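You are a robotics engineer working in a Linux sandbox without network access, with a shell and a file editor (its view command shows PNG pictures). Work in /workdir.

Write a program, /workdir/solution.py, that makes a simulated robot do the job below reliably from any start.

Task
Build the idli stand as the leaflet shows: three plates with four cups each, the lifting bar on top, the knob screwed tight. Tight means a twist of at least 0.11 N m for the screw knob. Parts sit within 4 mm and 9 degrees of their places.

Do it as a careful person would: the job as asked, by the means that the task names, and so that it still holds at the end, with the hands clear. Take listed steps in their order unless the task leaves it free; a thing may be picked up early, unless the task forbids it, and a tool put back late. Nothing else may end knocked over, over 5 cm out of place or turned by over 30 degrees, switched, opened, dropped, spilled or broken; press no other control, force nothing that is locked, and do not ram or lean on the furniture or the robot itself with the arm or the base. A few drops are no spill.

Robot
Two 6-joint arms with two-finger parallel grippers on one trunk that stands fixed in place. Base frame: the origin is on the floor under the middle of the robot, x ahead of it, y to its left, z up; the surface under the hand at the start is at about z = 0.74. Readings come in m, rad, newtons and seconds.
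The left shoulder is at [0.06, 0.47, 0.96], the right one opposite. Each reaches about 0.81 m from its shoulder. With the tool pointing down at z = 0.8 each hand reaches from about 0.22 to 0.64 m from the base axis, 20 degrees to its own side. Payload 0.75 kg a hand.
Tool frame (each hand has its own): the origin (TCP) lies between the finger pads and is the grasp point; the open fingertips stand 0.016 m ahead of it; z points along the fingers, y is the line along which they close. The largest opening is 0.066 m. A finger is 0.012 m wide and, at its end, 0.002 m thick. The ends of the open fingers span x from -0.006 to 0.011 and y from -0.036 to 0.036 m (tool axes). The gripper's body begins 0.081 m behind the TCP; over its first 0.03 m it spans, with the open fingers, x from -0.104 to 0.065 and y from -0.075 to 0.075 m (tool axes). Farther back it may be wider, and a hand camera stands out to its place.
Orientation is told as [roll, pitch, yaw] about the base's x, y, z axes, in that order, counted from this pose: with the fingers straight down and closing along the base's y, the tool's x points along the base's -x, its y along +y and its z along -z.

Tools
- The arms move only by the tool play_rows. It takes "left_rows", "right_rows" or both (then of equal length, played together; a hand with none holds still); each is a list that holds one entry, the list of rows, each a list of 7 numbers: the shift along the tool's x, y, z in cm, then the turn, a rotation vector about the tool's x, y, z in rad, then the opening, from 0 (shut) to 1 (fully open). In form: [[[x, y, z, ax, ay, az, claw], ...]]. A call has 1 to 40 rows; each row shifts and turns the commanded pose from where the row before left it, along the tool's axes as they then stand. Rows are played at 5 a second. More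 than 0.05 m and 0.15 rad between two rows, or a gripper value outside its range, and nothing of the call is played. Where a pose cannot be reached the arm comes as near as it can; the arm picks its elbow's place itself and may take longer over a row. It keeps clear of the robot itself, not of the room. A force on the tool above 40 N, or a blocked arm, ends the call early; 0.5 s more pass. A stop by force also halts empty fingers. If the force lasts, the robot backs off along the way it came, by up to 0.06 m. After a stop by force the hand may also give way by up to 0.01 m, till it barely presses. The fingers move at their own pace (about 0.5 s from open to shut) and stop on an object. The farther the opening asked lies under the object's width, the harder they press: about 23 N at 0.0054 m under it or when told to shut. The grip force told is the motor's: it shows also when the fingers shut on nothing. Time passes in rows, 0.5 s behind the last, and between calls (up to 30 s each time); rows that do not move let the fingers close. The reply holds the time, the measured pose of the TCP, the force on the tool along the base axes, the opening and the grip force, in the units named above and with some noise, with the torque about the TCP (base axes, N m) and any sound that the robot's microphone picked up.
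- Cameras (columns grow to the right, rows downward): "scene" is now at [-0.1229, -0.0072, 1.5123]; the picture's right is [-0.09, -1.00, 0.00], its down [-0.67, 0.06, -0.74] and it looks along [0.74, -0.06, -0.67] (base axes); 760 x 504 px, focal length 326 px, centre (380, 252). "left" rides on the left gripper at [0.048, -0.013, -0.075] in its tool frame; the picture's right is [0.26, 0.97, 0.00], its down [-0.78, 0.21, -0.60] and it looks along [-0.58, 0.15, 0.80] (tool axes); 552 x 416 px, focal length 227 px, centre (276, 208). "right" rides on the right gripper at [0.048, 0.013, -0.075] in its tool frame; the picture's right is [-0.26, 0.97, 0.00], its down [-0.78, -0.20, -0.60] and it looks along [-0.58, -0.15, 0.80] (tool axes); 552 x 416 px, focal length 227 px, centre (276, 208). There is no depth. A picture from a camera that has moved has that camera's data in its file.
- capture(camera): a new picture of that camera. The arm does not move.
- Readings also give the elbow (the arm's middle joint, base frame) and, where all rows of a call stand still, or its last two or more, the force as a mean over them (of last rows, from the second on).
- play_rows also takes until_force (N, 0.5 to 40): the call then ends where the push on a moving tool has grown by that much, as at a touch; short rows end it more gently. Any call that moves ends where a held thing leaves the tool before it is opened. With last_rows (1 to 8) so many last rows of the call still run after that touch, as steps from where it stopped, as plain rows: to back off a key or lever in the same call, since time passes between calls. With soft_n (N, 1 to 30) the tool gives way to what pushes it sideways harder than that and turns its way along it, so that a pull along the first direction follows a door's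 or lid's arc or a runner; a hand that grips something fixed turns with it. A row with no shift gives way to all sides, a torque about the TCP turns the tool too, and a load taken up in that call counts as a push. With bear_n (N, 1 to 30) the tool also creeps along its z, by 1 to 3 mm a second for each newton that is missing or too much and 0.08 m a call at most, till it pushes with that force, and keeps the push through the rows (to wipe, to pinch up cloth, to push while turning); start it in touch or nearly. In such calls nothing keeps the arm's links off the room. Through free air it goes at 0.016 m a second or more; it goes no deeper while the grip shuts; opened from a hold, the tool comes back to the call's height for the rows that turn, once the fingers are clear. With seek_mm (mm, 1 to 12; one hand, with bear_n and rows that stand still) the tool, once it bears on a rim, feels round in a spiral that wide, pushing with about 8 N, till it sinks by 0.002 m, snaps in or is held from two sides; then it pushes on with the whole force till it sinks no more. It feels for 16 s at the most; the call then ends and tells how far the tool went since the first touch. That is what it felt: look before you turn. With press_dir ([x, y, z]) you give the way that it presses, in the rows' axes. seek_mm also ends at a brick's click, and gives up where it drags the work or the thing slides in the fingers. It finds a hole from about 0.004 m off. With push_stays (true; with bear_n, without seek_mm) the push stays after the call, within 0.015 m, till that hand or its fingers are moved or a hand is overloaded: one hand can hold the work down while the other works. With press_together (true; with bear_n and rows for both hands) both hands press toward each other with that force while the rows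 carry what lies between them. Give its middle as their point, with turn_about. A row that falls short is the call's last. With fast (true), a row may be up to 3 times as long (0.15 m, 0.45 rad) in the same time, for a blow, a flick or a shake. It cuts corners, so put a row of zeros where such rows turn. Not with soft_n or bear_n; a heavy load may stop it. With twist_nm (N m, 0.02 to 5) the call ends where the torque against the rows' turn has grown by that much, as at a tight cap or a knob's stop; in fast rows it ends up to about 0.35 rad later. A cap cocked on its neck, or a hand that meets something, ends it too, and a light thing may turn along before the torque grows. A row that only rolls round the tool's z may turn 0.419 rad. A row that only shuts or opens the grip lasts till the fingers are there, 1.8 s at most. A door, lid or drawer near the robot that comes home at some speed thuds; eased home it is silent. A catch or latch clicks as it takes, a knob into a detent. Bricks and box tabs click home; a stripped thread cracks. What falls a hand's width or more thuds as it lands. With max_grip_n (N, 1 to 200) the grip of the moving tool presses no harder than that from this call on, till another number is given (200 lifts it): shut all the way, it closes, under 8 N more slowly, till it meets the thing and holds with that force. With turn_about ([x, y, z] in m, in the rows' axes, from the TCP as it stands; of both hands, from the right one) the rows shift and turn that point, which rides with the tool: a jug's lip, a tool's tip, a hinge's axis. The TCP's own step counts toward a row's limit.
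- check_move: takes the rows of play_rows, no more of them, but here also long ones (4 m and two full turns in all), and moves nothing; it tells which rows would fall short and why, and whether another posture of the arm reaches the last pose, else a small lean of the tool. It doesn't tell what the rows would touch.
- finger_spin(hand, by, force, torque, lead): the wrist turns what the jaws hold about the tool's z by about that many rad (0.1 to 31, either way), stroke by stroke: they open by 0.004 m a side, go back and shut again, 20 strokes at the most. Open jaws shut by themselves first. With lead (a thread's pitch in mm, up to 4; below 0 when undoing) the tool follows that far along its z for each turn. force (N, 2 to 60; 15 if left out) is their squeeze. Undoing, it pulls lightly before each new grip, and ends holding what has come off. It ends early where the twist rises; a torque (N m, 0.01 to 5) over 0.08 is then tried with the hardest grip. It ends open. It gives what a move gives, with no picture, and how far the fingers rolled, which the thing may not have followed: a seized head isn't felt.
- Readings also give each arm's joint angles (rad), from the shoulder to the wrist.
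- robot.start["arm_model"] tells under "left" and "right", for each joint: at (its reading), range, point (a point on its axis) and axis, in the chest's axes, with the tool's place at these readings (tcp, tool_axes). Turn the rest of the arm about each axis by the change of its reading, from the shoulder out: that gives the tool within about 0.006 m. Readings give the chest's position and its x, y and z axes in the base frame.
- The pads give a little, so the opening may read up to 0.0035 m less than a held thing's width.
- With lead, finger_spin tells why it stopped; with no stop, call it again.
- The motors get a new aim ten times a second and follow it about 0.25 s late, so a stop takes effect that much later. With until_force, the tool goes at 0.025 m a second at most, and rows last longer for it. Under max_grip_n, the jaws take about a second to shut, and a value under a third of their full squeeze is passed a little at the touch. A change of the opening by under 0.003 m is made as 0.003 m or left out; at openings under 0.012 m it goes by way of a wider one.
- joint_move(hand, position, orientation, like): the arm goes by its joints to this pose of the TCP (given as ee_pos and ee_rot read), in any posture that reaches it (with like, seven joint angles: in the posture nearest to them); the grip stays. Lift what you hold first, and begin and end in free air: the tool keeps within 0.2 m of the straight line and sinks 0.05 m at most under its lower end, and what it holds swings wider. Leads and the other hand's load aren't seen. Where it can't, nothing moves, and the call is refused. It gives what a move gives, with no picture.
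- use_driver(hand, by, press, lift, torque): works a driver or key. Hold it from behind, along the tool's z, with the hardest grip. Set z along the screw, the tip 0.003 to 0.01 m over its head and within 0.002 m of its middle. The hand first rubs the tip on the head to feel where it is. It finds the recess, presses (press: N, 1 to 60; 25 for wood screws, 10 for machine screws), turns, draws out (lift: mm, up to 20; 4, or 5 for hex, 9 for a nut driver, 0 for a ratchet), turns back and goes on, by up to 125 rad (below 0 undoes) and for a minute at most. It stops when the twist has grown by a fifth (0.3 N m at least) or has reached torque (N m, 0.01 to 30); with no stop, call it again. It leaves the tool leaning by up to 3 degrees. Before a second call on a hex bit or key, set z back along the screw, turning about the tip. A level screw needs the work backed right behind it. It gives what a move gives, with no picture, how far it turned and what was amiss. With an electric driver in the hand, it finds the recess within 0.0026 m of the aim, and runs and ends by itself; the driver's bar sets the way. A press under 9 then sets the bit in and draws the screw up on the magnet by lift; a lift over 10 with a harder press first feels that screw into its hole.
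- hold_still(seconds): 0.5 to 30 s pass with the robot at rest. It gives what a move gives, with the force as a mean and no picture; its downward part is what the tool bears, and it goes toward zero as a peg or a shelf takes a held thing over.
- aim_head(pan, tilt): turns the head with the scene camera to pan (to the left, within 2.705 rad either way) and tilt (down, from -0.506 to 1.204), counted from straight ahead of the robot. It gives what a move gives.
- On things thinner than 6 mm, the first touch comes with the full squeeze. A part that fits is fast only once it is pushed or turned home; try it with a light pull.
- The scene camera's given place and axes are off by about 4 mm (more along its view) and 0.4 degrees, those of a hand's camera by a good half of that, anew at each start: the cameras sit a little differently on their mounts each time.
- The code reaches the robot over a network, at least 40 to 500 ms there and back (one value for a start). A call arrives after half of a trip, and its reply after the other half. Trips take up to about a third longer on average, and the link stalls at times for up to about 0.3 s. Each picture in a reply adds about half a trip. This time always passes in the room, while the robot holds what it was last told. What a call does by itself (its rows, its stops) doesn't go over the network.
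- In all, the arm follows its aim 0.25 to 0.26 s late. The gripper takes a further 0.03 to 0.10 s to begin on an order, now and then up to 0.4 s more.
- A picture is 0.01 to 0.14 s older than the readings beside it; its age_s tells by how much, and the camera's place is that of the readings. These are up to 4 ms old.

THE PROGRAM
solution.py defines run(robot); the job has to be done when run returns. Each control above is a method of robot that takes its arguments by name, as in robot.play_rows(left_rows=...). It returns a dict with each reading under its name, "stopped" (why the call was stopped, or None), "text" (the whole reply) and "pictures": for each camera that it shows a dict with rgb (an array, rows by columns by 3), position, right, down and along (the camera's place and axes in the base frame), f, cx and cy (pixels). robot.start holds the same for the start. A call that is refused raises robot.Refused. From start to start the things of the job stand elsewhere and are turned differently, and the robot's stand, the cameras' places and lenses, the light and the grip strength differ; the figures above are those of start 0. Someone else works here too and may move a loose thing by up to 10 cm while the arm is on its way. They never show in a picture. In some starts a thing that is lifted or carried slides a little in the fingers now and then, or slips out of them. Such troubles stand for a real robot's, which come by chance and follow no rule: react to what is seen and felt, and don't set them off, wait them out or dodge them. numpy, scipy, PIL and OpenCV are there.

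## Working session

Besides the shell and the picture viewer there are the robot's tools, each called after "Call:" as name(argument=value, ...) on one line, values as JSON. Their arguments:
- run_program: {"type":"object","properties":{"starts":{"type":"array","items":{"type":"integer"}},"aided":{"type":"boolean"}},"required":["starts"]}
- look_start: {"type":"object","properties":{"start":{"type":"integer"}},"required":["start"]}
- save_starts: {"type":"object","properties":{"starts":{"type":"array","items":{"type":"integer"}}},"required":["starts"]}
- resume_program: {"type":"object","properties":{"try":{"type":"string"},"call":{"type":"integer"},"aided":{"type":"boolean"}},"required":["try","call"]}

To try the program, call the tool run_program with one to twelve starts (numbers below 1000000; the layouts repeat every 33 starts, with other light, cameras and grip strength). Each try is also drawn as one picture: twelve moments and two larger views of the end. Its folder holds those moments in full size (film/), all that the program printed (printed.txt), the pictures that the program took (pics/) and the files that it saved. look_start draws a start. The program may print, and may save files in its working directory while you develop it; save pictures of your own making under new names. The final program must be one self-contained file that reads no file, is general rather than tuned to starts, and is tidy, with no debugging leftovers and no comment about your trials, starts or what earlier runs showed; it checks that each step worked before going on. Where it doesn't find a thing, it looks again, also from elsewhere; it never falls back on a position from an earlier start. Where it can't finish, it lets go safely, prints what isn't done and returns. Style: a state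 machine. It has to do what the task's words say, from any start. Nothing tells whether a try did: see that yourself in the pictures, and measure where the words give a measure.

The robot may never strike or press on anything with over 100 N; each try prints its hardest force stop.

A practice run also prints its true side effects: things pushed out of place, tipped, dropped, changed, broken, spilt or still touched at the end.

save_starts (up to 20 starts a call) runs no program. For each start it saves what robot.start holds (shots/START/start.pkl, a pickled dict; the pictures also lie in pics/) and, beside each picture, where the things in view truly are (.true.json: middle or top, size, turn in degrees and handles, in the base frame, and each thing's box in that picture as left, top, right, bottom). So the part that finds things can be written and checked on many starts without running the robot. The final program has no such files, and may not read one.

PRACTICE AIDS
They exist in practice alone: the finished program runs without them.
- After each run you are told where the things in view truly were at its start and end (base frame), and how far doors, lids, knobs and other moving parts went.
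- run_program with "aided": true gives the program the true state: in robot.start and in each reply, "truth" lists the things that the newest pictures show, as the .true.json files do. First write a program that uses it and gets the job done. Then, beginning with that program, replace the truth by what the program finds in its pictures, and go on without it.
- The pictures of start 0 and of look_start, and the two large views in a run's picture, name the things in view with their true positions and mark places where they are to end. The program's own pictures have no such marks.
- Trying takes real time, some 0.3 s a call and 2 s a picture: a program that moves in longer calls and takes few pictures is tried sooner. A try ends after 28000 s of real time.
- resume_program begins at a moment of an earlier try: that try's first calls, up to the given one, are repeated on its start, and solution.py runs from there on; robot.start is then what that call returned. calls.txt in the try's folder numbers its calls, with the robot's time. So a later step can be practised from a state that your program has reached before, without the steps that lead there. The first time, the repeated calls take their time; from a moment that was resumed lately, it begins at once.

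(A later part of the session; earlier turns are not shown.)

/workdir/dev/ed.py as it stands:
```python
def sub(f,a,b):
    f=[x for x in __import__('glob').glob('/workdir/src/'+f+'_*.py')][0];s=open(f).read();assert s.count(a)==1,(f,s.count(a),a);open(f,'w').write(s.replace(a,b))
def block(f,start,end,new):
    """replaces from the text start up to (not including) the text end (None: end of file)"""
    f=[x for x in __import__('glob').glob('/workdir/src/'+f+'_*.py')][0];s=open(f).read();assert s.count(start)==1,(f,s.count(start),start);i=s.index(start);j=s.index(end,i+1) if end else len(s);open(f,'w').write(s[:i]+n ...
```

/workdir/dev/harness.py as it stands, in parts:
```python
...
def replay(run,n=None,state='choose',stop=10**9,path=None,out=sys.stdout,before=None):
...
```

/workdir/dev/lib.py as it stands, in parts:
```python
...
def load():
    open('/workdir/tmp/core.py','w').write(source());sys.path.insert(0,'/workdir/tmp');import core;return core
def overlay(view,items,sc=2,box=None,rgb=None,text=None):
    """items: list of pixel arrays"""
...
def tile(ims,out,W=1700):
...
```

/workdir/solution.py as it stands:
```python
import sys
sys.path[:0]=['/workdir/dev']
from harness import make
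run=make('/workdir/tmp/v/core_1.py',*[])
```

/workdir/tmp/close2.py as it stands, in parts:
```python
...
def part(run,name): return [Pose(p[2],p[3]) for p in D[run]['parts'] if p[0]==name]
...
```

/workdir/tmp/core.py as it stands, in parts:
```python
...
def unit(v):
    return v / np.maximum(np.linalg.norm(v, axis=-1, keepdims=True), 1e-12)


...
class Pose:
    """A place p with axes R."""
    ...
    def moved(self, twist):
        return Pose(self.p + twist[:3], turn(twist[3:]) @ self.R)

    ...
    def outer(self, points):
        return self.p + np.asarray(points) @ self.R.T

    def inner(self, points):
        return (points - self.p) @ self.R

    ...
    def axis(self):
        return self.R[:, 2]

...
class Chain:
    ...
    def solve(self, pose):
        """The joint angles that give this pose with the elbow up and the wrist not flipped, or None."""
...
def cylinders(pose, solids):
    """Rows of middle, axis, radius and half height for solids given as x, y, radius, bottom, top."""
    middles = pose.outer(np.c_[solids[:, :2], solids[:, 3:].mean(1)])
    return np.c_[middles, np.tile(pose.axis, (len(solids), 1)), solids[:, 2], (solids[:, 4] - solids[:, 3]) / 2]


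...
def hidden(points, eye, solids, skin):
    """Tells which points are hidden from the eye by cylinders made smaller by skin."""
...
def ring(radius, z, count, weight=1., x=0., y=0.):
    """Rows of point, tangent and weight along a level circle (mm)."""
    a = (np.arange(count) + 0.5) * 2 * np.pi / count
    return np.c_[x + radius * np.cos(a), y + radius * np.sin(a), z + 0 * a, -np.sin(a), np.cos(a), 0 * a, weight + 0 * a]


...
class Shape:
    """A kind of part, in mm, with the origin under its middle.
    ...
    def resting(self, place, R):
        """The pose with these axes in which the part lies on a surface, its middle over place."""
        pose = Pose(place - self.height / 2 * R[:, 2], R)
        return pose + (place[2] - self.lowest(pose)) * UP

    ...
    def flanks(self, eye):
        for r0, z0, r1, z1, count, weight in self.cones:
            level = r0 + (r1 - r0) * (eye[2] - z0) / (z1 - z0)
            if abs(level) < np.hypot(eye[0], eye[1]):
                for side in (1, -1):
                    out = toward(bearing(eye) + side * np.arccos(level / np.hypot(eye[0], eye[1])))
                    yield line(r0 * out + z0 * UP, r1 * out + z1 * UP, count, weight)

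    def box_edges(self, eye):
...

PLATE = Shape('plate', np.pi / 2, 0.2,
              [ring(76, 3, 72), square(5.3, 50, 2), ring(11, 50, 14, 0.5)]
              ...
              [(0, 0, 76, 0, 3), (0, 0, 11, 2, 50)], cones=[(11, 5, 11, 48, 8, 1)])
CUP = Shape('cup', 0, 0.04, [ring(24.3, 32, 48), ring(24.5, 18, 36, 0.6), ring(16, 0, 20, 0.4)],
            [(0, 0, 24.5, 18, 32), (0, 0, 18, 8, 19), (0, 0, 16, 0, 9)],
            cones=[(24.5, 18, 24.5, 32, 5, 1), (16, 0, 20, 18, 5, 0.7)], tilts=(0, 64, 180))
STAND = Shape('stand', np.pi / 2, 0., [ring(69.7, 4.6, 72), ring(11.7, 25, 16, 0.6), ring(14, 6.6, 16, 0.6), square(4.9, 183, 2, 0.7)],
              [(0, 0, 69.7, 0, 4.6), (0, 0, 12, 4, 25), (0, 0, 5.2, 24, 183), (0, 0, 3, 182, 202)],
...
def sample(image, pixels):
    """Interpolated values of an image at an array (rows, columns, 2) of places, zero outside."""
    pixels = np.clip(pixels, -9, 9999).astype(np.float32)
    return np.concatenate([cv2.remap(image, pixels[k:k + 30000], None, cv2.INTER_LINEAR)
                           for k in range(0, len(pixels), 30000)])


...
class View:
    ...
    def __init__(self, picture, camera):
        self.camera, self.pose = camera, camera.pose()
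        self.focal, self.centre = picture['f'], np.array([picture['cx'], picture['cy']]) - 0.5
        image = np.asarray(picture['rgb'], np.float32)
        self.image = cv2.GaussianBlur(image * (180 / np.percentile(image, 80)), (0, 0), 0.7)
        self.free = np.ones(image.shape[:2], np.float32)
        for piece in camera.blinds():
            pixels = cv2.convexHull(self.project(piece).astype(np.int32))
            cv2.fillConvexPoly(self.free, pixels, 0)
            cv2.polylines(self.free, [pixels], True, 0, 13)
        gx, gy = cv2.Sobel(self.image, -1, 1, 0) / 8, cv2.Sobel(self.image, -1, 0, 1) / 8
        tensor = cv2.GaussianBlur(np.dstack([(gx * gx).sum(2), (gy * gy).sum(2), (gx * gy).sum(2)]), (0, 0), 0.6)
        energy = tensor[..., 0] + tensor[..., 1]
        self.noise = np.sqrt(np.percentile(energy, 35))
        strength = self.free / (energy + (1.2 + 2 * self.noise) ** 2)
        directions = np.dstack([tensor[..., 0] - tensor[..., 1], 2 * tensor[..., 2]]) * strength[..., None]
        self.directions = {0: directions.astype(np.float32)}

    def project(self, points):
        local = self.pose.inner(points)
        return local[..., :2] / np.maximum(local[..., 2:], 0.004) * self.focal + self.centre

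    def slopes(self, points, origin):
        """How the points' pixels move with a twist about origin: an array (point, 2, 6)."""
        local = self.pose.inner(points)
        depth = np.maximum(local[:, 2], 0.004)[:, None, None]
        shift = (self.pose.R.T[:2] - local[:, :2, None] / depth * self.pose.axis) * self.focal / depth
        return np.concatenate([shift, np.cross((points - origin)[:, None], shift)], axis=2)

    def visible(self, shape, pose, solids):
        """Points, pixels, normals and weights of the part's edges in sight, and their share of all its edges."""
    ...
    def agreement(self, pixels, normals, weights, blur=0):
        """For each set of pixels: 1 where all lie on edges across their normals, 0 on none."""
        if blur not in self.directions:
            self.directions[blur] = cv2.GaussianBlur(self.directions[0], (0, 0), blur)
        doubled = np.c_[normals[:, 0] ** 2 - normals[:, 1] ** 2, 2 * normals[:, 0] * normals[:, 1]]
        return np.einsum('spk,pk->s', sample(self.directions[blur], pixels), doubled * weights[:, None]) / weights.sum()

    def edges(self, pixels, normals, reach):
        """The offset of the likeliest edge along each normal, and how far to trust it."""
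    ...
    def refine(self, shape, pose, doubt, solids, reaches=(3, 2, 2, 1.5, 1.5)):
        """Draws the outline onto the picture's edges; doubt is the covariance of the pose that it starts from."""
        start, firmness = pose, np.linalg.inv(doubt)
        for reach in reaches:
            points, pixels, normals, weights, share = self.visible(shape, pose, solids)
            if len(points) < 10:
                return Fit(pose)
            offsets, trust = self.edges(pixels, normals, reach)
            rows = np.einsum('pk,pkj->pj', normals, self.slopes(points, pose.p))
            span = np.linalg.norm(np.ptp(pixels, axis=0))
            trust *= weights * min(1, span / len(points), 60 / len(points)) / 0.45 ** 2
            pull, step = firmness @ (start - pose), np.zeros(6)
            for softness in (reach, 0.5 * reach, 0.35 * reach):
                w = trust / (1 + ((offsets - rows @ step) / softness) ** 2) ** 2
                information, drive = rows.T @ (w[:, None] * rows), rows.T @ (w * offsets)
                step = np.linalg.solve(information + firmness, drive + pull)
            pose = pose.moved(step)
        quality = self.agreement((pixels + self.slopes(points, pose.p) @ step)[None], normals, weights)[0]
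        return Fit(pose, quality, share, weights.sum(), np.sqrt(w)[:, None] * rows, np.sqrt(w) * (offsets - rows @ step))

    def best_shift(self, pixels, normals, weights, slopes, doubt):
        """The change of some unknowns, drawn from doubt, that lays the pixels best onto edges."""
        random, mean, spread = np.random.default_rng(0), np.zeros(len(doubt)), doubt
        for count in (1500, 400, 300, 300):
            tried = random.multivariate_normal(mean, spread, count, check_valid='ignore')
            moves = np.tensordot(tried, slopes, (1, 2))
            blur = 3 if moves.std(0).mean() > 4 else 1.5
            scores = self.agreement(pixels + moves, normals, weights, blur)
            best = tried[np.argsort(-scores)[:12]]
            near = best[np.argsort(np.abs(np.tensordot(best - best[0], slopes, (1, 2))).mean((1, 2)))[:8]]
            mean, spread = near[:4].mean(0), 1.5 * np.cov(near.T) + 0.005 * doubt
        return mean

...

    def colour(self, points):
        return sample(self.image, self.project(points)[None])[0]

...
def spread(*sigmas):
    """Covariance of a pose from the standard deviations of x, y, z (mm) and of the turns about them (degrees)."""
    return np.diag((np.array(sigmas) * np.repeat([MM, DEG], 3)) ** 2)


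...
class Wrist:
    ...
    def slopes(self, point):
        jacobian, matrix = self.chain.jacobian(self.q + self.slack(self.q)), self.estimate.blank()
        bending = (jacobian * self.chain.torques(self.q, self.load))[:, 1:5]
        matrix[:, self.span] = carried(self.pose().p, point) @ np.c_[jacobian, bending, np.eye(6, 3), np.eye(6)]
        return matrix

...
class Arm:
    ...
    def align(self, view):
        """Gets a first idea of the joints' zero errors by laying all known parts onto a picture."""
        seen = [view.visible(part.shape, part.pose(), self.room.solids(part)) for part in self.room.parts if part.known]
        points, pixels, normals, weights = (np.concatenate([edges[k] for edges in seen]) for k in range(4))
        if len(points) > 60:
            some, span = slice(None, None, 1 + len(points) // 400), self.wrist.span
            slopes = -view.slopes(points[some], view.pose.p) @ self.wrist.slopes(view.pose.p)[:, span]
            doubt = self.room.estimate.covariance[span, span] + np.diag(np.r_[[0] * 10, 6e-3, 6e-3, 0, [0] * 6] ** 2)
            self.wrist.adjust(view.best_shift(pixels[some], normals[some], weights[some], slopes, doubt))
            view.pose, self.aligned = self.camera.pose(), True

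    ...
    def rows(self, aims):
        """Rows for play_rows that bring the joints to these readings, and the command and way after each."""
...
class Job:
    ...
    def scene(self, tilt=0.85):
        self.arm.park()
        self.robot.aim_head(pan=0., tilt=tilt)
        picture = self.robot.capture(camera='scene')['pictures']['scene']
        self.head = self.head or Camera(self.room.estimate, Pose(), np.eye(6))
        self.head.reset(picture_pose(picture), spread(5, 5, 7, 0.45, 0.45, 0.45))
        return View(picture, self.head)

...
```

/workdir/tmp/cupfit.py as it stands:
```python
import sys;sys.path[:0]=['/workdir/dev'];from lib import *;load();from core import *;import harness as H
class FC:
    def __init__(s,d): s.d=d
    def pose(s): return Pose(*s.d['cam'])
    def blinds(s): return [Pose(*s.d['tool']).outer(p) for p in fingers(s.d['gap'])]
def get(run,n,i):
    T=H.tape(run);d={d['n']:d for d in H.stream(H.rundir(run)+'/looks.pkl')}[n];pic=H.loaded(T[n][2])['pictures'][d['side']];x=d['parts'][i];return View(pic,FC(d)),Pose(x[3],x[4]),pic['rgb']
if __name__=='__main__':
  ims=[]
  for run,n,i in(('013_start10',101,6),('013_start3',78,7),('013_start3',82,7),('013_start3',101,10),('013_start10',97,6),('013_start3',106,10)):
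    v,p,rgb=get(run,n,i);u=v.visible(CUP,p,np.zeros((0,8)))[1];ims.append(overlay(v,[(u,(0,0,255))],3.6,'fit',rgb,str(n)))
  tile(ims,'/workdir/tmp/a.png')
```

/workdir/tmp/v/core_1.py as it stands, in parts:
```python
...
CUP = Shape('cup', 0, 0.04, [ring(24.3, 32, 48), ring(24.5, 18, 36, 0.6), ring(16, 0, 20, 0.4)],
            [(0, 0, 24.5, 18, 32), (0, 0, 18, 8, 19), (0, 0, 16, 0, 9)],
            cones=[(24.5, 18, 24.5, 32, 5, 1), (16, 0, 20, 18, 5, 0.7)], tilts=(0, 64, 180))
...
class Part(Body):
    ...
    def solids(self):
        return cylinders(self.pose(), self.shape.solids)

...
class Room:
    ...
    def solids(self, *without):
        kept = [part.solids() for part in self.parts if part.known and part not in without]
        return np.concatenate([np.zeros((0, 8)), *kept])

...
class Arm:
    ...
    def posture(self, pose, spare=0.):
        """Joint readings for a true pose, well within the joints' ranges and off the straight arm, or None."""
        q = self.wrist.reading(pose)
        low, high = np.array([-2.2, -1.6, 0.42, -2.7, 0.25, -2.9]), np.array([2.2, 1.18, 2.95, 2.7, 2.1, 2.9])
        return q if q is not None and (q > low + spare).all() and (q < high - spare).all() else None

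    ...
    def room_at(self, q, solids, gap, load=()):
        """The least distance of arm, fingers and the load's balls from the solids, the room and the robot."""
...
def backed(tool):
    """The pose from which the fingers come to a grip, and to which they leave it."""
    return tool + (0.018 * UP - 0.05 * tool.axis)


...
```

View /workdir/tmp/a.png

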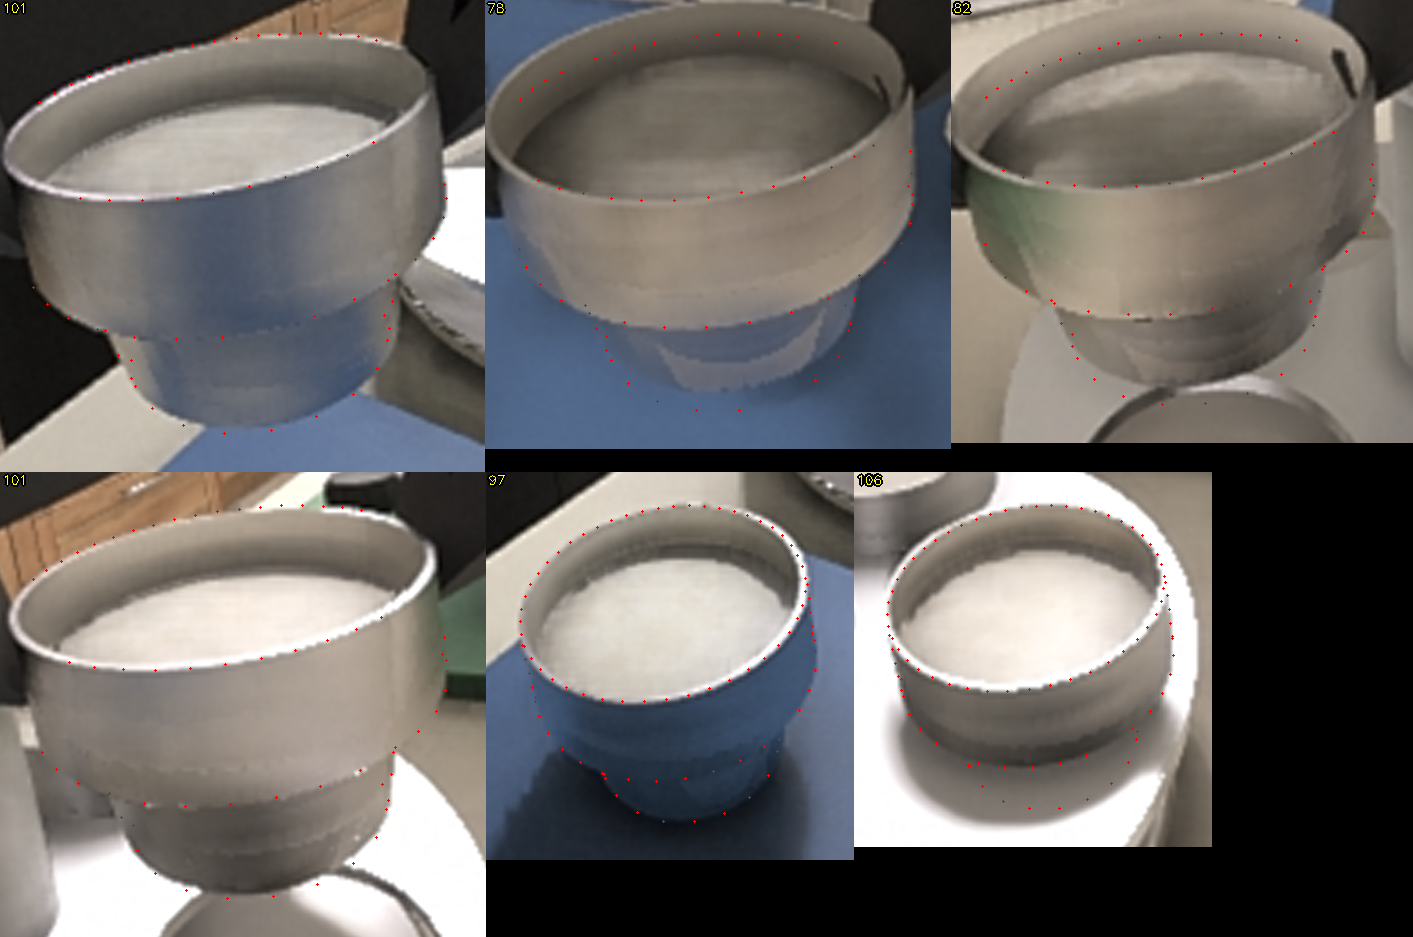

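```bash
cd /workdir && cat > tmp/joint.py <<'EOF'
from cupfit import *
def allrows(sh,pose,eye):
    local=pose.inner(eye);rows=np.concatenate([sh.edges,*sh.flanks(local/MM),*sh.box_edges(local/MM)]);return rows,local
def joint(build,x0,items,prior,rounds=10,pose_sd=spread(3,3,3,5,5,5),reach0=3,solids=None):
    x=np.array(x0,float);poses=[p for v,p in items];n=len(x);prior=np.array(prior,float)
    for it in range(rounds):
        reach=reach0 if it<rounds//2 else 2;N=n+6*len(items);A=np.zeros((N,N));b=np.zeros(N);sh=build(*x);shs=[build(*(x+.05*np.eye(n)[k])) for k in range(n)];res=[]
        A[:n,:n]+=np.diag(1/prior**2);b[:n]+=(np.array(x0)-x)/prior**2
        for i,(v,p0) in enumerate(items):
            p=poses[i];rows,local=allrows(sh,p,v.pose.p);keep=~hidden(MM*rows[:,:3],local,cylinders(Pose(),sh.solids),.4*MM)
            P=p.outer(MM*rows[:,:3]);u=v.project(P);keep&=sample(v.free,u[None])[0]>.99
            al=unit(v.project(P+1e-4*rows[:,3:6]@p.R.T)-u);nr=al[:,::-1]*[1,-1];off,tr=v.edges(u,nr,reach);tr=tr*keep*rows[:,6]/(1+(off/(.5*reach))**2)**2/.5**2
            J=np.zeros((len(P),N));J[:,n+6*i:n+6*i+6]=np.einsum('pk,pkj->pj',nr,v.slopes(P,p.p))
            for k in range(n):
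                r2,_=allrows(shs[k],p,v.pose.p)
                if len(r2)==len(rows): J[:,k]=((v.project(p.outer(MM*r2[:,:3]))-u)*nr).sum(1)/.05
            A+=J.T@(tr[:,None]*J);b+=J.T@(tr*off);s=slice(n+6*i,n+6*i+6);F=np.linalg.inv(pose_sd);A[s,s]+=F;b[s]+=F@(p0-p);res.append(np.sqrt((tr*off**2).sum()/tr.sum()))
        d=np.linalg.solve(A,b);x+=d[:n];poses=[p.moved(d[n+6*i:n+6*i+6]) for i,p in enumerate(poses)]
    print(np.round(x,2),'sd',np.round(np.sqrt(np.diag(np.linalg.inv(A))[:n]),2),'rms',np.round(res,2));return x,poses
def cup(ri,zb,zi,r1,r0,z0,rb):
    return Shape('cup',0,.04,[ring(24.5,32,96),ring(ri,32,96,.7),ring(24.5,zb,72,1),ring(ri,zi,72,.6),ring(r0,z0,48,1)],[(0,0,24.5,zb,25),(0,0,r0,z0,19)],cones=[(24.5,zb,24.5,32,8,1),(r0,z0,r1,zb,10,1)])
if __name__=='__main__':
    L=[('013_start10',101,6),('013_start3',101,10),('013_start3',99,10),('013_start10',97,6),('013_start3',74,7),('013_start3',95,10)]
    G=[get(*l) for l in L];items=[(v,p) for v,p,_ in G]
    x,poses=joint(cup,[23.2,17.5,25,19,17,1.5,16],items,[1,2,2,2,2,2,2],14,reach0=4)
    sh=cup(*x);tile([overlay(v,[(v.visible(sh,p,np.zeros((0,8)))[1],(0,0,255))],3.6,'fit',rgb,'') for (v,_,rgb),p in zip(G,poses)],'/workdir/tmp/a.png')
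    for (v,p0,_),p in zip(G,poses): print(np.round((p-p0)*np.repeat([1e3,57.3],3),1),p.tilt/DEG,p.p)
EOF
cd tmp && python joint.py
```

```text
[24.55 18.   23.08 20.09 16.82  1.59 16.  ] sd [0.03 0.05 0.07 0.18 0.05 0.08 2.  ] rms [0.3  0.32 0.29 0.31 0.26 0.36]
[ 0.7  0.   0.1  0.  -0.5 -0. ] 0.2789219019904347 [ 0.379 -0.209  0.807]
[-0.1 -0.1 -0.1 -0.2 -0.1  0. ] 0.20100833542525665 [0.379 0.008 0.795]
[ 0.2  0.2 -0.1 -0.1 -0.1  0. ] 0.7059822933337268 [ 0.496 -0.145  0.805]
[ 0.6  0.1  0.1  0.2 -0.7  0. ] 0.7281491886858188 [ 0.378 -0.211  0.749]
[ 0.   0.4  0.2  1.  -0.6 -0. ] 0.22111898599859825 [ 0.312 -0.143  0.75 ]
[-0.5  0.3 -0.5 -0.2  0.2 -0. ] 0.5066482279064569 [ 0.495 -0.147  0.749]
```

View /workdir/tmp/a.png

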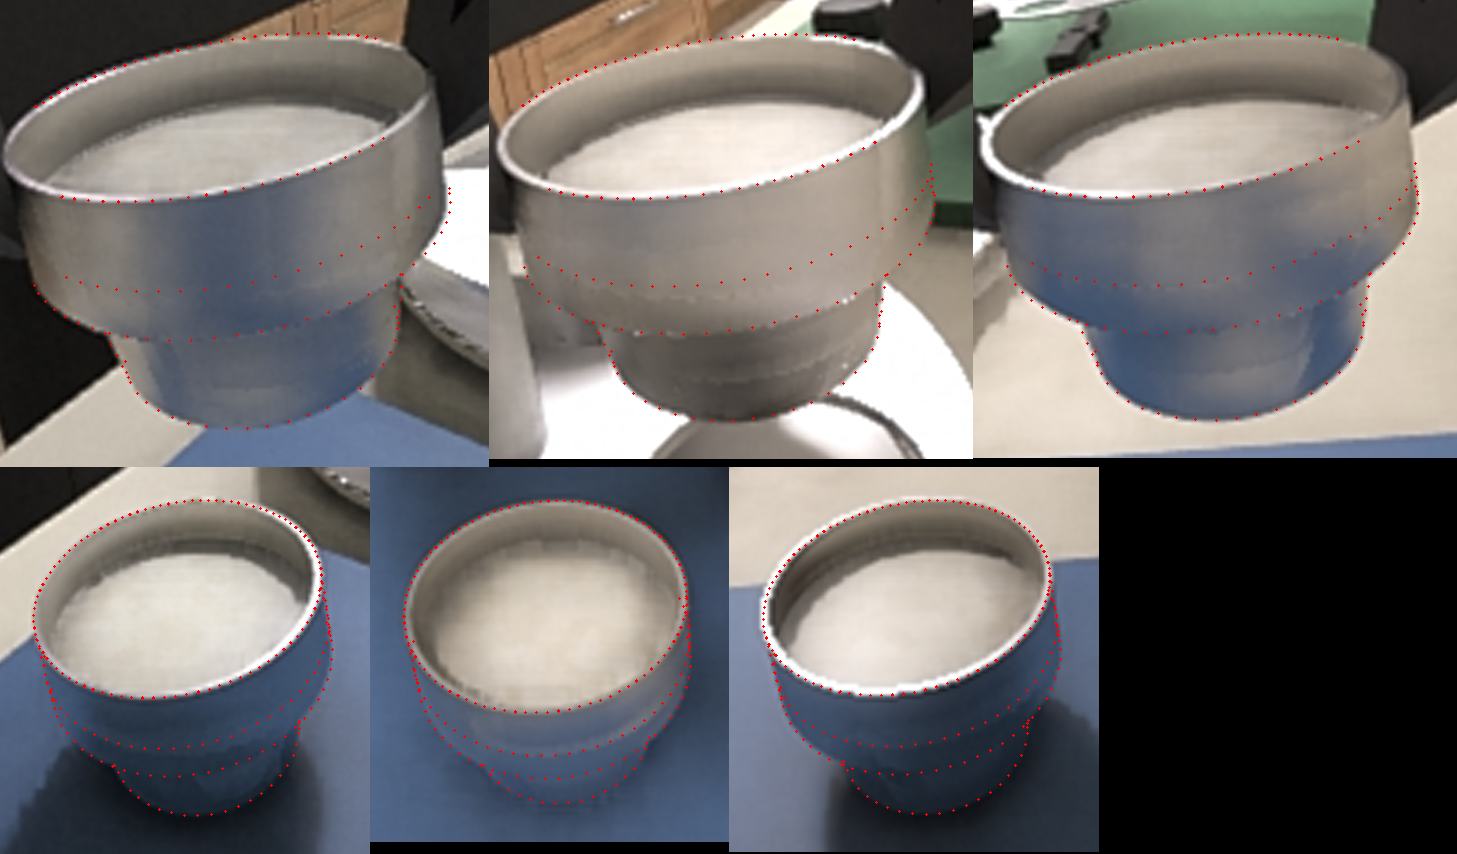

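```bash
cd /workdir
cut -c1-200 runs/013_start10/log.txt | grep -v "      move" | tail -14; ls runs/013_start10/state*; cat > tmp/t1.py <<'EOF'
import sys;sys.path[:0]=['/workdir/dev']
import harness as H,numpy as np
def before(C,job):
    old=C.rated
    def rated(arm,part,tools,gap,rise):
        r=old(arm,part,tools,gap,rise);print('rated',[(round(w,2),k) for w,q,k in r]);print('local',part.local.p,part.pose().tilt/C.DEG)
        so=arm.room.solids(part)
        for k,t in enumerate(tools):
            q=arm.posture(t,.04)
            if q is not None: print(k,np.round(q,2),round(arm.room_at(q,so,gap)*1e3,1),[None if arm.posture(p,.04) is None else round(arm.room_at(arm.posture(p),so,gap)*1e3,1) for p in(t+.007*C.UP,t+.045*C.UP,C.backed(t))])
        return r
    C.rated=rated
C,job=H.replay('013_start10',100,'carry',path='/workdir/tmp/v/core_1.py',before=before,stop=101)
EOF
python tmp/t1.py
```

```text
  90    252 verify -> choose cpu 1.8 miss 1.9mm 4.0deg
  90    252 choose -> search cpu 0.0 
  93    263    look r P1:92 C8:95/2.1 C10:93 C12:91/1.4 C14:72 C11:80
  93    263 search -> choose cpu 2.1 
  93    263 choose -> search cpu 0.0 
  95    268    look r C8:97 C17:57/11.1 C12:94 C14:80 C13:89
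  95    268 search -> choose cpu 0.2 
  95    268 choose -> fetch cpu 0.1 C6 at [ 0.377 -0.211  0.749] tilt 1 right lean 40 worth 3.6 seat 2
  97    275    look r P1:92 S0:86 C8:93/1.6 C7:92 C6:84
 100    284 fetch -> carry cpu 0.3 gap 47.4 F [ 0.9  1.3 -2.7]
 101    284    look r P1:90 C6:86 C8:97/3.4
 101    284 carry RAISED Trouble('the cup cannot be placed as it is held')
 101    284 recover -> finish cpu 0.0 
 102    291 finish -> None cpu 0.1 
runs/013_start10/state_100.pkl
runs/013_start10/state_26.pkl
runs/013_start10/state_29.pkl
runs/013_start10/state_32.pkl
runs/013_start10/state_34.pkl
runs/013_start10/state_37.pkl
runs/013_start10/state_39.pkl
runs/013_start10/state_58.pkl
runs/013_start10/state_61.pkl
runs/013_start10/state_63.pkl
runs/013_start10/state_69.pkl
runs/013_start10/state_90.pkl
runs/013_start10/state_93.pkl
runs/013_start10/state_95.pkl
runs/013_start10/state_end.pkl
 101      0    look r P1:90 C6:86 C8:97/3.4
rated []
local [0.019 0.    0.031] 0.21314480777383865
5 [ 1.07  1.11  0.79 -0.61  1.48  2.02] -9.6 [np.float64(-9.6), np.float64(-4.2), np.float64(2.9)]
6 [ 1.08  0.96  1.1  -0.69  1.21  1.94] -9.6 [np.float64(-9.6), np.float64(-4.8), np.float64(-3.5)]
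7 [ 1.08  0.85  1.33 -0.8   0.97  1.86] -4.8 [np.float64(-3.9), np.float64(-3.9), np.float64(3.0)]
8 [ 1.05  0.76  1.52 -0.92  0.73  1.77] -9.3 [np.float64(-9.3), np.float64(-9.0), np.float64(14.7)]
9 [ 1.01  0.69  1.66 -1.05  0.5   1.68] -16.7 [np.float64(-16.7), np.float64(-8.2), np.float64(16.8)]
13 [ 0.71  0.66  1.72  1.22  0.36 -1.6 ] -10.1 [np.float64(-10.1), np.float64(-3.5), np.float64(5.3)]
14 [ 0.66  0.72  1.6   1.08  0.59 -1.7 ] -5.9 [np.float64(-5.9), np.float64(-3.0), np.float64(16.4)]
15 [ 0.62  0.8   1.44  0.96  0.83 -1.79] -2.5 [np.float64(-2.5), np.float64(4.2), np.float64(25.6)]
16 [ 0.6   0.9   1.24  0.84  1.07 -1.88] 0.5 [np.float64(5.5), np.float64(7.5), np.float64(34.3)]
17 [ 0.61  1.02  0.97  0.75  1.32 -1.96] 0.3 [np.float64(7.2), np.float64(11.1), np.float64(43.1)]
 101      0 carry RAISED Trouble('the cup cannot be placed as it is held')
carry: the cup cannot be placed as it is held
 101      0 recover -> finish cpu 0.0 
end 102 wanted play_rows
```

```bash
cd /workdir && cat > tmp/e.py <<'EOF'
import sys;sys.path[:0]=['/workdir/dev']
from ed import *
block('b',"CUP = Shape(","STAND = Shape(","""CUP = Shape('cup', 0, 0.02, [ring(24.45, 32, 48), ring(24.5, 18, 36, 0.7), ring(16.8, 1.6, 24, 0.6)],
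            [(0, 0, 24.5, 18, 32), (0, 0, 18.3, 8, 19), (0, 0, 16.7, 0, 9)],
            cones=[(24.5, 18, 24.5, 32, 5, 1), (16.8, 1.6, 20.1, 18, 5, 0.8)], tilts=(0, 64, 180))
""")
sub('b',"Shape('plate', np.pi / 2, 0.2,","Shape('plate', np.pi / 2, 0.05,")
block('c',"    def best_shift(","    def colour(",'''    def best_shifts(self, pixels, normals, weights, slopes, doubt, count):
        """Some unlike changes of unknowns, drawn from doubt, that lay the pixels onto edges; the best first."""
        def ranked(mean, spread, draws):
            tried = random.multivariate_normal(mean, spread, draws, check_valid='ignore')
            moves = np.tensordot(tried, slopes, (1, 2))
            scores = self.agreement(pixels + moves, normals, weights, 3 if moves.std(0).mean() > 4 else 1.5)
            return tried[np.argsort(-scores)], scores.max()

        def apart(changes, other):
            return np.abs(np.einsum('sj,pj->sp', changes - other, across)).mean(1)

        random, across, found = np.random.default_rng(0), np.einsum('pk,pkj->pj', normals, slopes), []
        drawn = ranked(np.zeros(len(doubt)), doubt, 2000)[0][:120]
        seeds = drawn
        while len(seeds) and len(found) < count:
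            best, seeds = drawn[np.argsort(apart(drawn, seeds[0]))[:8]], seeds[apart(seeds, seeds[0]) > 2.5]
            mean = best[0]
            for draws in (300, 200, 200):
                tried, score = ranked(mean, 1.2 * np.cov(best.T) + 0.005 * doubt, draws)
                best, mean = tried[:10], tried[:4].mean(0)
            found.append((score, mean))
        return [mean for _, mean in sorted(found, key=lambda item: -item[0])]

    def locate(self, shape, pose, doubt, solids):
        """The best fit of a part that is expected at pose."""
        fits, firmness = [self.refine(shape, pose, doubt, solids)], np.linalg.inv(doubt)
        points, pixels, normals, weights, _ = self.visible(shape, pose, solids)
        if len(points) >= 10:
            slopes = self.slopes(points, pose.p)
            scatter = np.sqrt(np.einsum('pki,ij,pkj->p', slopes, doubt, slopes).mean())
            if fits[0].quality < 0.6 or scatter > 4:
                shifts = self.best_shifts(pixels, normals, weights, slopes, doubt, 4 if scatter > 4 else 1)
                fits += [self.refine(shape, pose.moved(shift), doubt, solids) for shift in shifts]
        return max(fits, key=lambda fit: fit.evidence - 0.04 * (fit.pose - pose) @ firmness @ (fit.pose - pose))

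''')
sub('f',"view.best_shift(pixels[some], normals[some], weights[some], slopes, doubt))","view.best_shifts(pixels[some], normals[some], weights[some], slopes, doubt, 4)[0])")
EOF
python tmp/e.py; cat > tmp/bench.py <<'EOF'
from cupfit import *
import time
L=[('013_start10',101,6),('013_start3',101,10),('013_start3',99,10),('013_start3',78,7),('013_start3',82,7),('013_start3',52,2),('013_start3',54,2),('013_start3',106,10),('013_start3',74,7)]
rng=np.random.default_rng(1);ims=[]
for run,n,i in L:
    v,p,rgb=get(run,n,i);sh=CUP if i>5 else PLATE;N=np.zeros((0,8))
    if sh is CUP: p=sh.resting(p.outer(.016*UP),rz(p.yaw));p=Pose(get(run,n,i)[1].outer(.026*UP)-.026*UP,p.R)
    D=spread(3,3,3.5,6,6,5);f0=max((v.locate(sh,p.moved(rng.multivariate_normal(np.zeros(6),D/4)),D,N) for _ in range(5)),key=lambda f:f.quality);t=time.process_time();E=[];Q=[]
    for k in range(30):
        f=v.locate(sh,f0.pose.moved(rng.multivariate_normal(np.zeros(6),D/2)),D,N);d=f.pose-f0.pose;E.append(max(np.linalg.norm(d[:3])*1e3,np.arccos(min(1,f.pose.axis@f0.pose.axis))/DEG/2));Q.append(f.quality)
    E=np.array(E);Q=np.array(Q);print(run,n,'q %.2f tilt %.1f'%(f0.quality,f0.pose.tilt/DEG),'bad',(E>1.2).sum(),np.round(E[E>1.2],1),np.round(Q[E>1.2],2),'cpu %.2f'%((time.process_time()-t)/30))
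    ims.append(overlay(v,[(v.visible(sh,f0.pose,N)[1],(0,0,255))],2.2 if sh is CUP else 1.2,'fit',rgb,str(n)))
tile(ims,'/workdir/tmp/a.png')
EOF
cd tmp && python bench.py
```

```text
013_start10 101 q 0.85 tilt 1.2 bad 6 [1.2 5.  4.9 3.  4.3 3.5] [0.85 0.81 0.79 0.79 0.82 0.82] cpu 0.10
013_start3 101 q 0.77 tilt 4.4 bad 14 [1.3 1.5 7.9 1.5 1.4 1.2 6.  1.6 4.9 1.6 1.4 1.6 3.5 1.6] [0.77 0.76 0.6  0.76 0.76 0.75 0.73 0.75 0.73 0.75 0.76 0.76 0.77 0.74] cpu 0.10
013_start3 99 q 0.89 tilt 0.7 bad 2 [ 5.1 10.1] [0.82 0.59] cpu 0.10
013_start3 78 q 0.87 tilt 0.8 bad 16 [ 5.3  5.6  6.3  5.9 11.2  5.2  5.4  5.2  5.2  5.1  4.9  7.3  5.6  5.5  5.3  5.3] [0.84 0.84 0.83 0.83 0.7  0.84 0.84 0.84 0.82 0.83 0.82 0.78 0.84 0.82 0.83 0.82] cpu 0.10
013_start3 82 q 0.84 tilt 2.1 bad 8 [1.3 3.8 3.5 3.4 1.6 2.7 3.3 3.7] [0.79 0.77 0.75 0.76 0.78 0.81 0.75 0.75] cpu 0.10
013_start3 52 q 0.71 tilt 1.5 bad 1 [2.8] [0.56] cpu 0.13
013_start3 54 q 0.79 tilt 1.7 bad 2 [4.  3.7] [0.64 0.69] cpu 0.13
013_start3 106 q 0.86 tilt 0.4 bad 5 [2.7 2.8 4.1 3.6 2.7] [0.82 0.82 0.81 0.82 0.82] cpu 0.11
013_start3 74 q 0.89 tilt 0.3 bad 1 [4.6] [0.86] cpu 0.11
```

View /workdir/tmp/a.png

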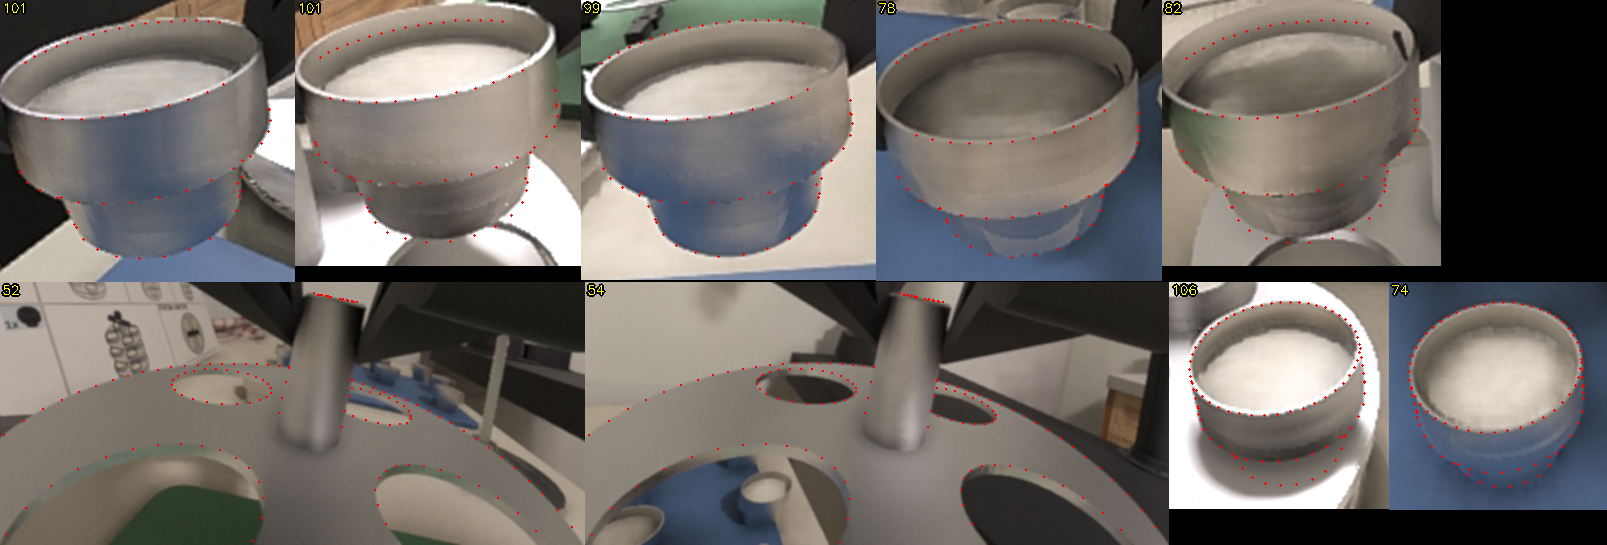

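```bash
cd /workdir && cat > tmp/e.py <<'EOF'
import sys;sys.path[:0]=['/workdir/dev']
from ed import *
sub('c',"""        strength = self.free / (energy + (1.2 + 2 * self.noise) ** 2)
""","""        broad = sum((cv2.GaussianBlur(g, (0, 0), 2.5) ** 2).sum(2) for g in (gx, gy))
        sharp = np.maximum(np.sqrt(energy) - 0.85 * np.sqrt(broad), 0) ** 2
        strength = self.free * sharp / (sharp + (0.6 + 1.3 * self.noise) ** 2) / (energy + 1e-6)
""")
EOF
python tmp/e.py; cd tmp && python bench.py
```

```text
013_start10 101 q 0.85 tilt 0.2 bad 3 [1.2 1.2 1.3] [0.8  0.79 0.8 ] cpu 0.10
013_start3 101 q 0.75 tilt 0.3 bad 4 [7.2 1.2 5.7 1.3] [0.63 0.72 0.68 0.76] cpu 0.11
013_start3 99 q 0.89 tilt 0.7 bad 0 [] [] cpu 0.10
013_start3 78 q 0.83 tilt 0.7 bad 12 [ 3.5  9.4  1.4 11.3  1.4  5.5  1.5  1.4  6.1  8.3  4.2  5. ] [0.68 0.64 0.82 0.59 0.81 0.68 0.83 0.82 0.68 0.66 0.67 0.7 ] cpu 0.11
013_start3 82 q 0.75 tilt 2.1 bad 15 [5.2 3.4 3.5 3.4 2.1 1.8 2.2 4.6 3.  1.8 3.5 3.5 3.5 3.5 3. ] [0.68 0.66 0.66 0.65 0.69 0.74 0.71 0.68 0.71 0.74 0.65 0.66 0.65 0.67 0.65] cpu 0.11
013_start3 52 q 0.69 tilt 1.5 bad 1 [2.7] [0.57] cpu 0.13
013_start3 54 q 0.76 tilt 1.7 bad 2 [2.3 4. ] [0.54 0.56] cpu 0.13
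013_start3 106 q 0.81 tilt 0.6 bad 1 [2.2] [0.8] cpu 0.11
013_start3 74 q 0.86 tilt 0.2 bad 3 [2.6 4.6 3.7] [0.82 0.81 0.83] cpu 0.11
```

View /workdir/tmp/a.png

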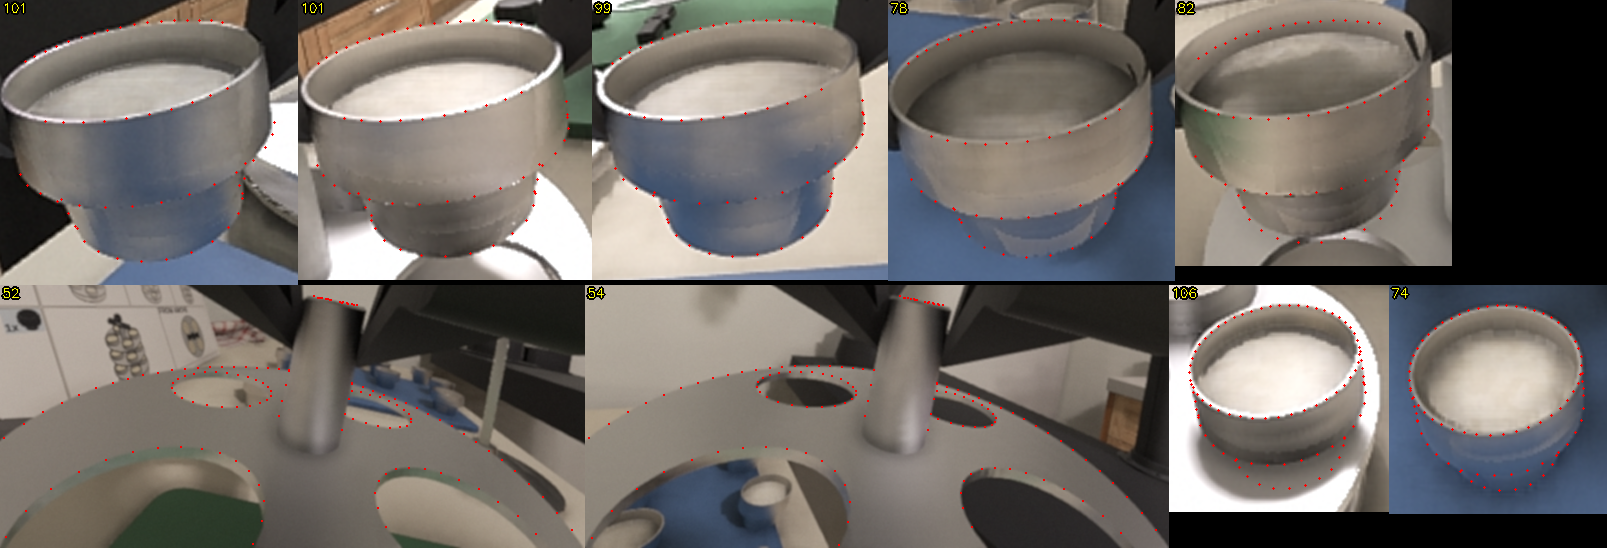

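```bash
cd /workdir && cat > tmp/e.py <<'EOF'
import sys;sys.path[:0]=['/workdir/dev']
from ed import *
sub('c',"""                fits += [self.refine(shape, pose.moved(shift), doubt, solids) for shift in shifts]
        return max(fits, key=lambda fit: fit.evidence - 0.04 * (fit.pose - pose) @ firmness @ (fit.pose - pose))
""","""                fits += [self.refine(shape, pose.moved(shift), doubt, solids) for shift in shifts]
            if scatter > 4:
                for start in (pose, max(fits, key=worth).pose):
                    fits.append(self.refine(shape, start, doubt, solids, (12, 8, 5, 3, 2, 2, 1.5)))
        return max(fits, key=worth)
""")
sub('c',"""        fits, firmness = [self.refine(shape, pose, doubt, solids)], np.linalg.inv(doubt)
""","""        def worth(fit):
            return fit.evidence - 0.04 * (fit.pose - pose) @ np.linalg.solve(doubt, fit.pose - pose)

        fits = [self.refine(shape, pose, doubt, solids)]
""")
EOF
python tmp/e.py; cd tmp; sed -i "s/,('013_start3',82,7)//" bench.py; python bench.py
```

```text
013_start10 101 q 0.85 tilt 0.2 bad 0 [] [] cpu 0.13
013_start3 101 q 0.75 tilt 0.3 bad 3 [1.2 1.2 5.8] [0.74 0.72 0.68] cpu 0.13
013_start3 99 q 0.89 tilt 0.7 bad 0 [] [] cpu 0.13
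013_start3 78 q 0.83 tilt 0.7 bad 13 [ 1.4  9.4  1.4 11.3  1.4  1.4  1.5  1.5  1.5  1.4  1.4  1.4  1.5] [0.81 0.64 0.82 0.59 0.81 0.82 0.82 0.83 0.82 0.81 0.81 0.82 0.81] cpu 0.13
013_start3 52 q 0.69 tilt 1.5 bad 1 [2.5] [0.58] cpu 0.16
013_start3 54 q 0.76 tilt 1.7 bad 0 [] [] cpu 0.16
013_start3 106 q 0.81 tilt 0.5 bad 0 [] [] cpu 0.14
013_start3 74 q 0.85 tilt 0.2 bad 0 [] [] cpu 0.14
```

```bash
cd /workdir && cat tmp/det.py; ls shots/3 shots/3/pics; python - <<'EOF'
import json,glob
d=json.load(open(glob.glob('/workdir/shots/11/pics/*scene.true.json')[0]));print(d['things'][:3]);print([ (t['name'],t.get('tilt'),t['size']) for t in d['things'] if 'cup' in t['name']][:12])
EOF
```

```text
import sys;sys.path[:0]=['/workdir/dev']
from lib import *
c=load();from core import *
import time
ims=[];runs=sys.argv[1:] or [f'006_start{s}' for s in range(12)]+['008_start12','008_start23']
for run in runs:
    L=pickle.load(open(f'/workdir/runs/{run}/log.pkl','rb'));l=[l for l in L if l['cam']=='scene'][0];r=Room();t0=time.time()
    cam=Camera(r.estimate,picture_pose(l['pic']),spread(4,4,4,.4,.4,.4));v=View(l['pic'],cam);ok=r.find_mats(v);Q={}
    acc=r.accept
    def a2(p,f,v): Q[p]=f.quality;acc(p,f,v)
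    r.accept=a2
    for sh,lo,hi in((STAND,(.3,-.15),(.65,.1)),(PLATE,(.25,.05),(.75,.52)),(BAR,(.22,0),(.7,.5)),(KNOB,(.22,0),(.7,.5)),(CUP,(.22,-.55),(.8,.05))): r.discover(v,sh,lo,hi,sh.tilts[:2] if sh is CUP else (0,))
    out=[]
    for sh in(STAND,PLATE,CUP):
        T=[t for t in l['truth'] if t['name'].endswith(sh.name)];P=[p for p in r.parts if p.shape is sh and p.known];e=[]
        for p in P:
            t=min(T,key=lambda t:np.linalg.norm(p.middle()-t['centre']));d=np.linalg.norm(p.middle()-t['centre'])*1e3;e.append(d)
            if d>12 or abs(p.pose().tilt/DEG-t['tilt'])>12: out.append(f'[{sh.name} d{d:.0f} tilt{p.pose().tilt/DEG:.0f}/{t["tilt"]} q{Q[p]:.2f}]')
        out.append(f'{sh.name} {len(P)} e{np.median(e):.1f} q{min(Q[p] for p in P):.2f}' if P else 'no '+sh.name)
    print(run,'%.1fs'%(time.time()-t0),np.ravel(r.mats).round(3),*out,[round(float(Q.get(p,0)),2) for p in(r.bar,r.knob)])
    ims.append(cv2.resize(overlay(v,[(v.visible(p.shape,p.pose(),r.solids(p))[1],(0,0,255)) for p in r.parts if p.known],3,'fit'),(850,360),interpolation=cv2.INTER_AREA))
tile(ims[:6],'/workdir/tmp/a.png')
shots/3:
pics
start.pkl

shots/3/pics:
000_left.json
000_left.png
000_left.true.json
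000_right.json
000_right.png
000_right.true.json
000_scene.json
000_scene.png
000_scene.true.json
[{'name': 'idli stand', 'centre': [0.412, 0.013, 0.841], 'size': [0.14, 0.14, 0.202], 'yaw': -103.0, 'tilt': 0, 'foot_top_z': [0.74, 0.942], 'box': [362, 221, 414, 292]}, {'name': 'idli plate', 'centre': [0.523, 0.376, 0.774], 'size': [0.152, 0.152, 0.05], 'yaw': -90.0, 'tilt': 0, 'foot_top_z': [0.749, 0.799], 'box': [237, 212, 291, 252]}, {'name': 'idli cup', 'centre': [0.317, -0.148, 0.765], 'size': [0.049, 0.049, 0.032], 'yaw': -90.0, 'tilt': 0, 'foot_top_z': [0.749, 0.781], 'box': [443, 287, 464, 308]}]
[('idli cup', 0, [0.049, 0.049, 0.032]), ('idli cup', 0, [0.049, 0.049, 0.032]), ('idli cup', 0, [0.049, 0.049, 0.032]), ('idli cup', 0, [0.049, 0.049, 0.032]), ('idli cup', 0, [0.049, 0.049, 0.032]), ('idli cup', 0, [0.049, 0.049, 0.032]), ('idli cup', 0, [0.049, 0.049, 0.032]), ('idli cup', 0, [0.049, 0.049, 0.032]), ('idli cup', 0, [0.049, 0.049, 0.032]), ('idli cup', 0, [0.049, 0.049, 0.032]), ('idli cup', 63, [0.049, 0.049, 0.032]), ('idli cup', 63, [0.049, 0.049, 0.032])]
```

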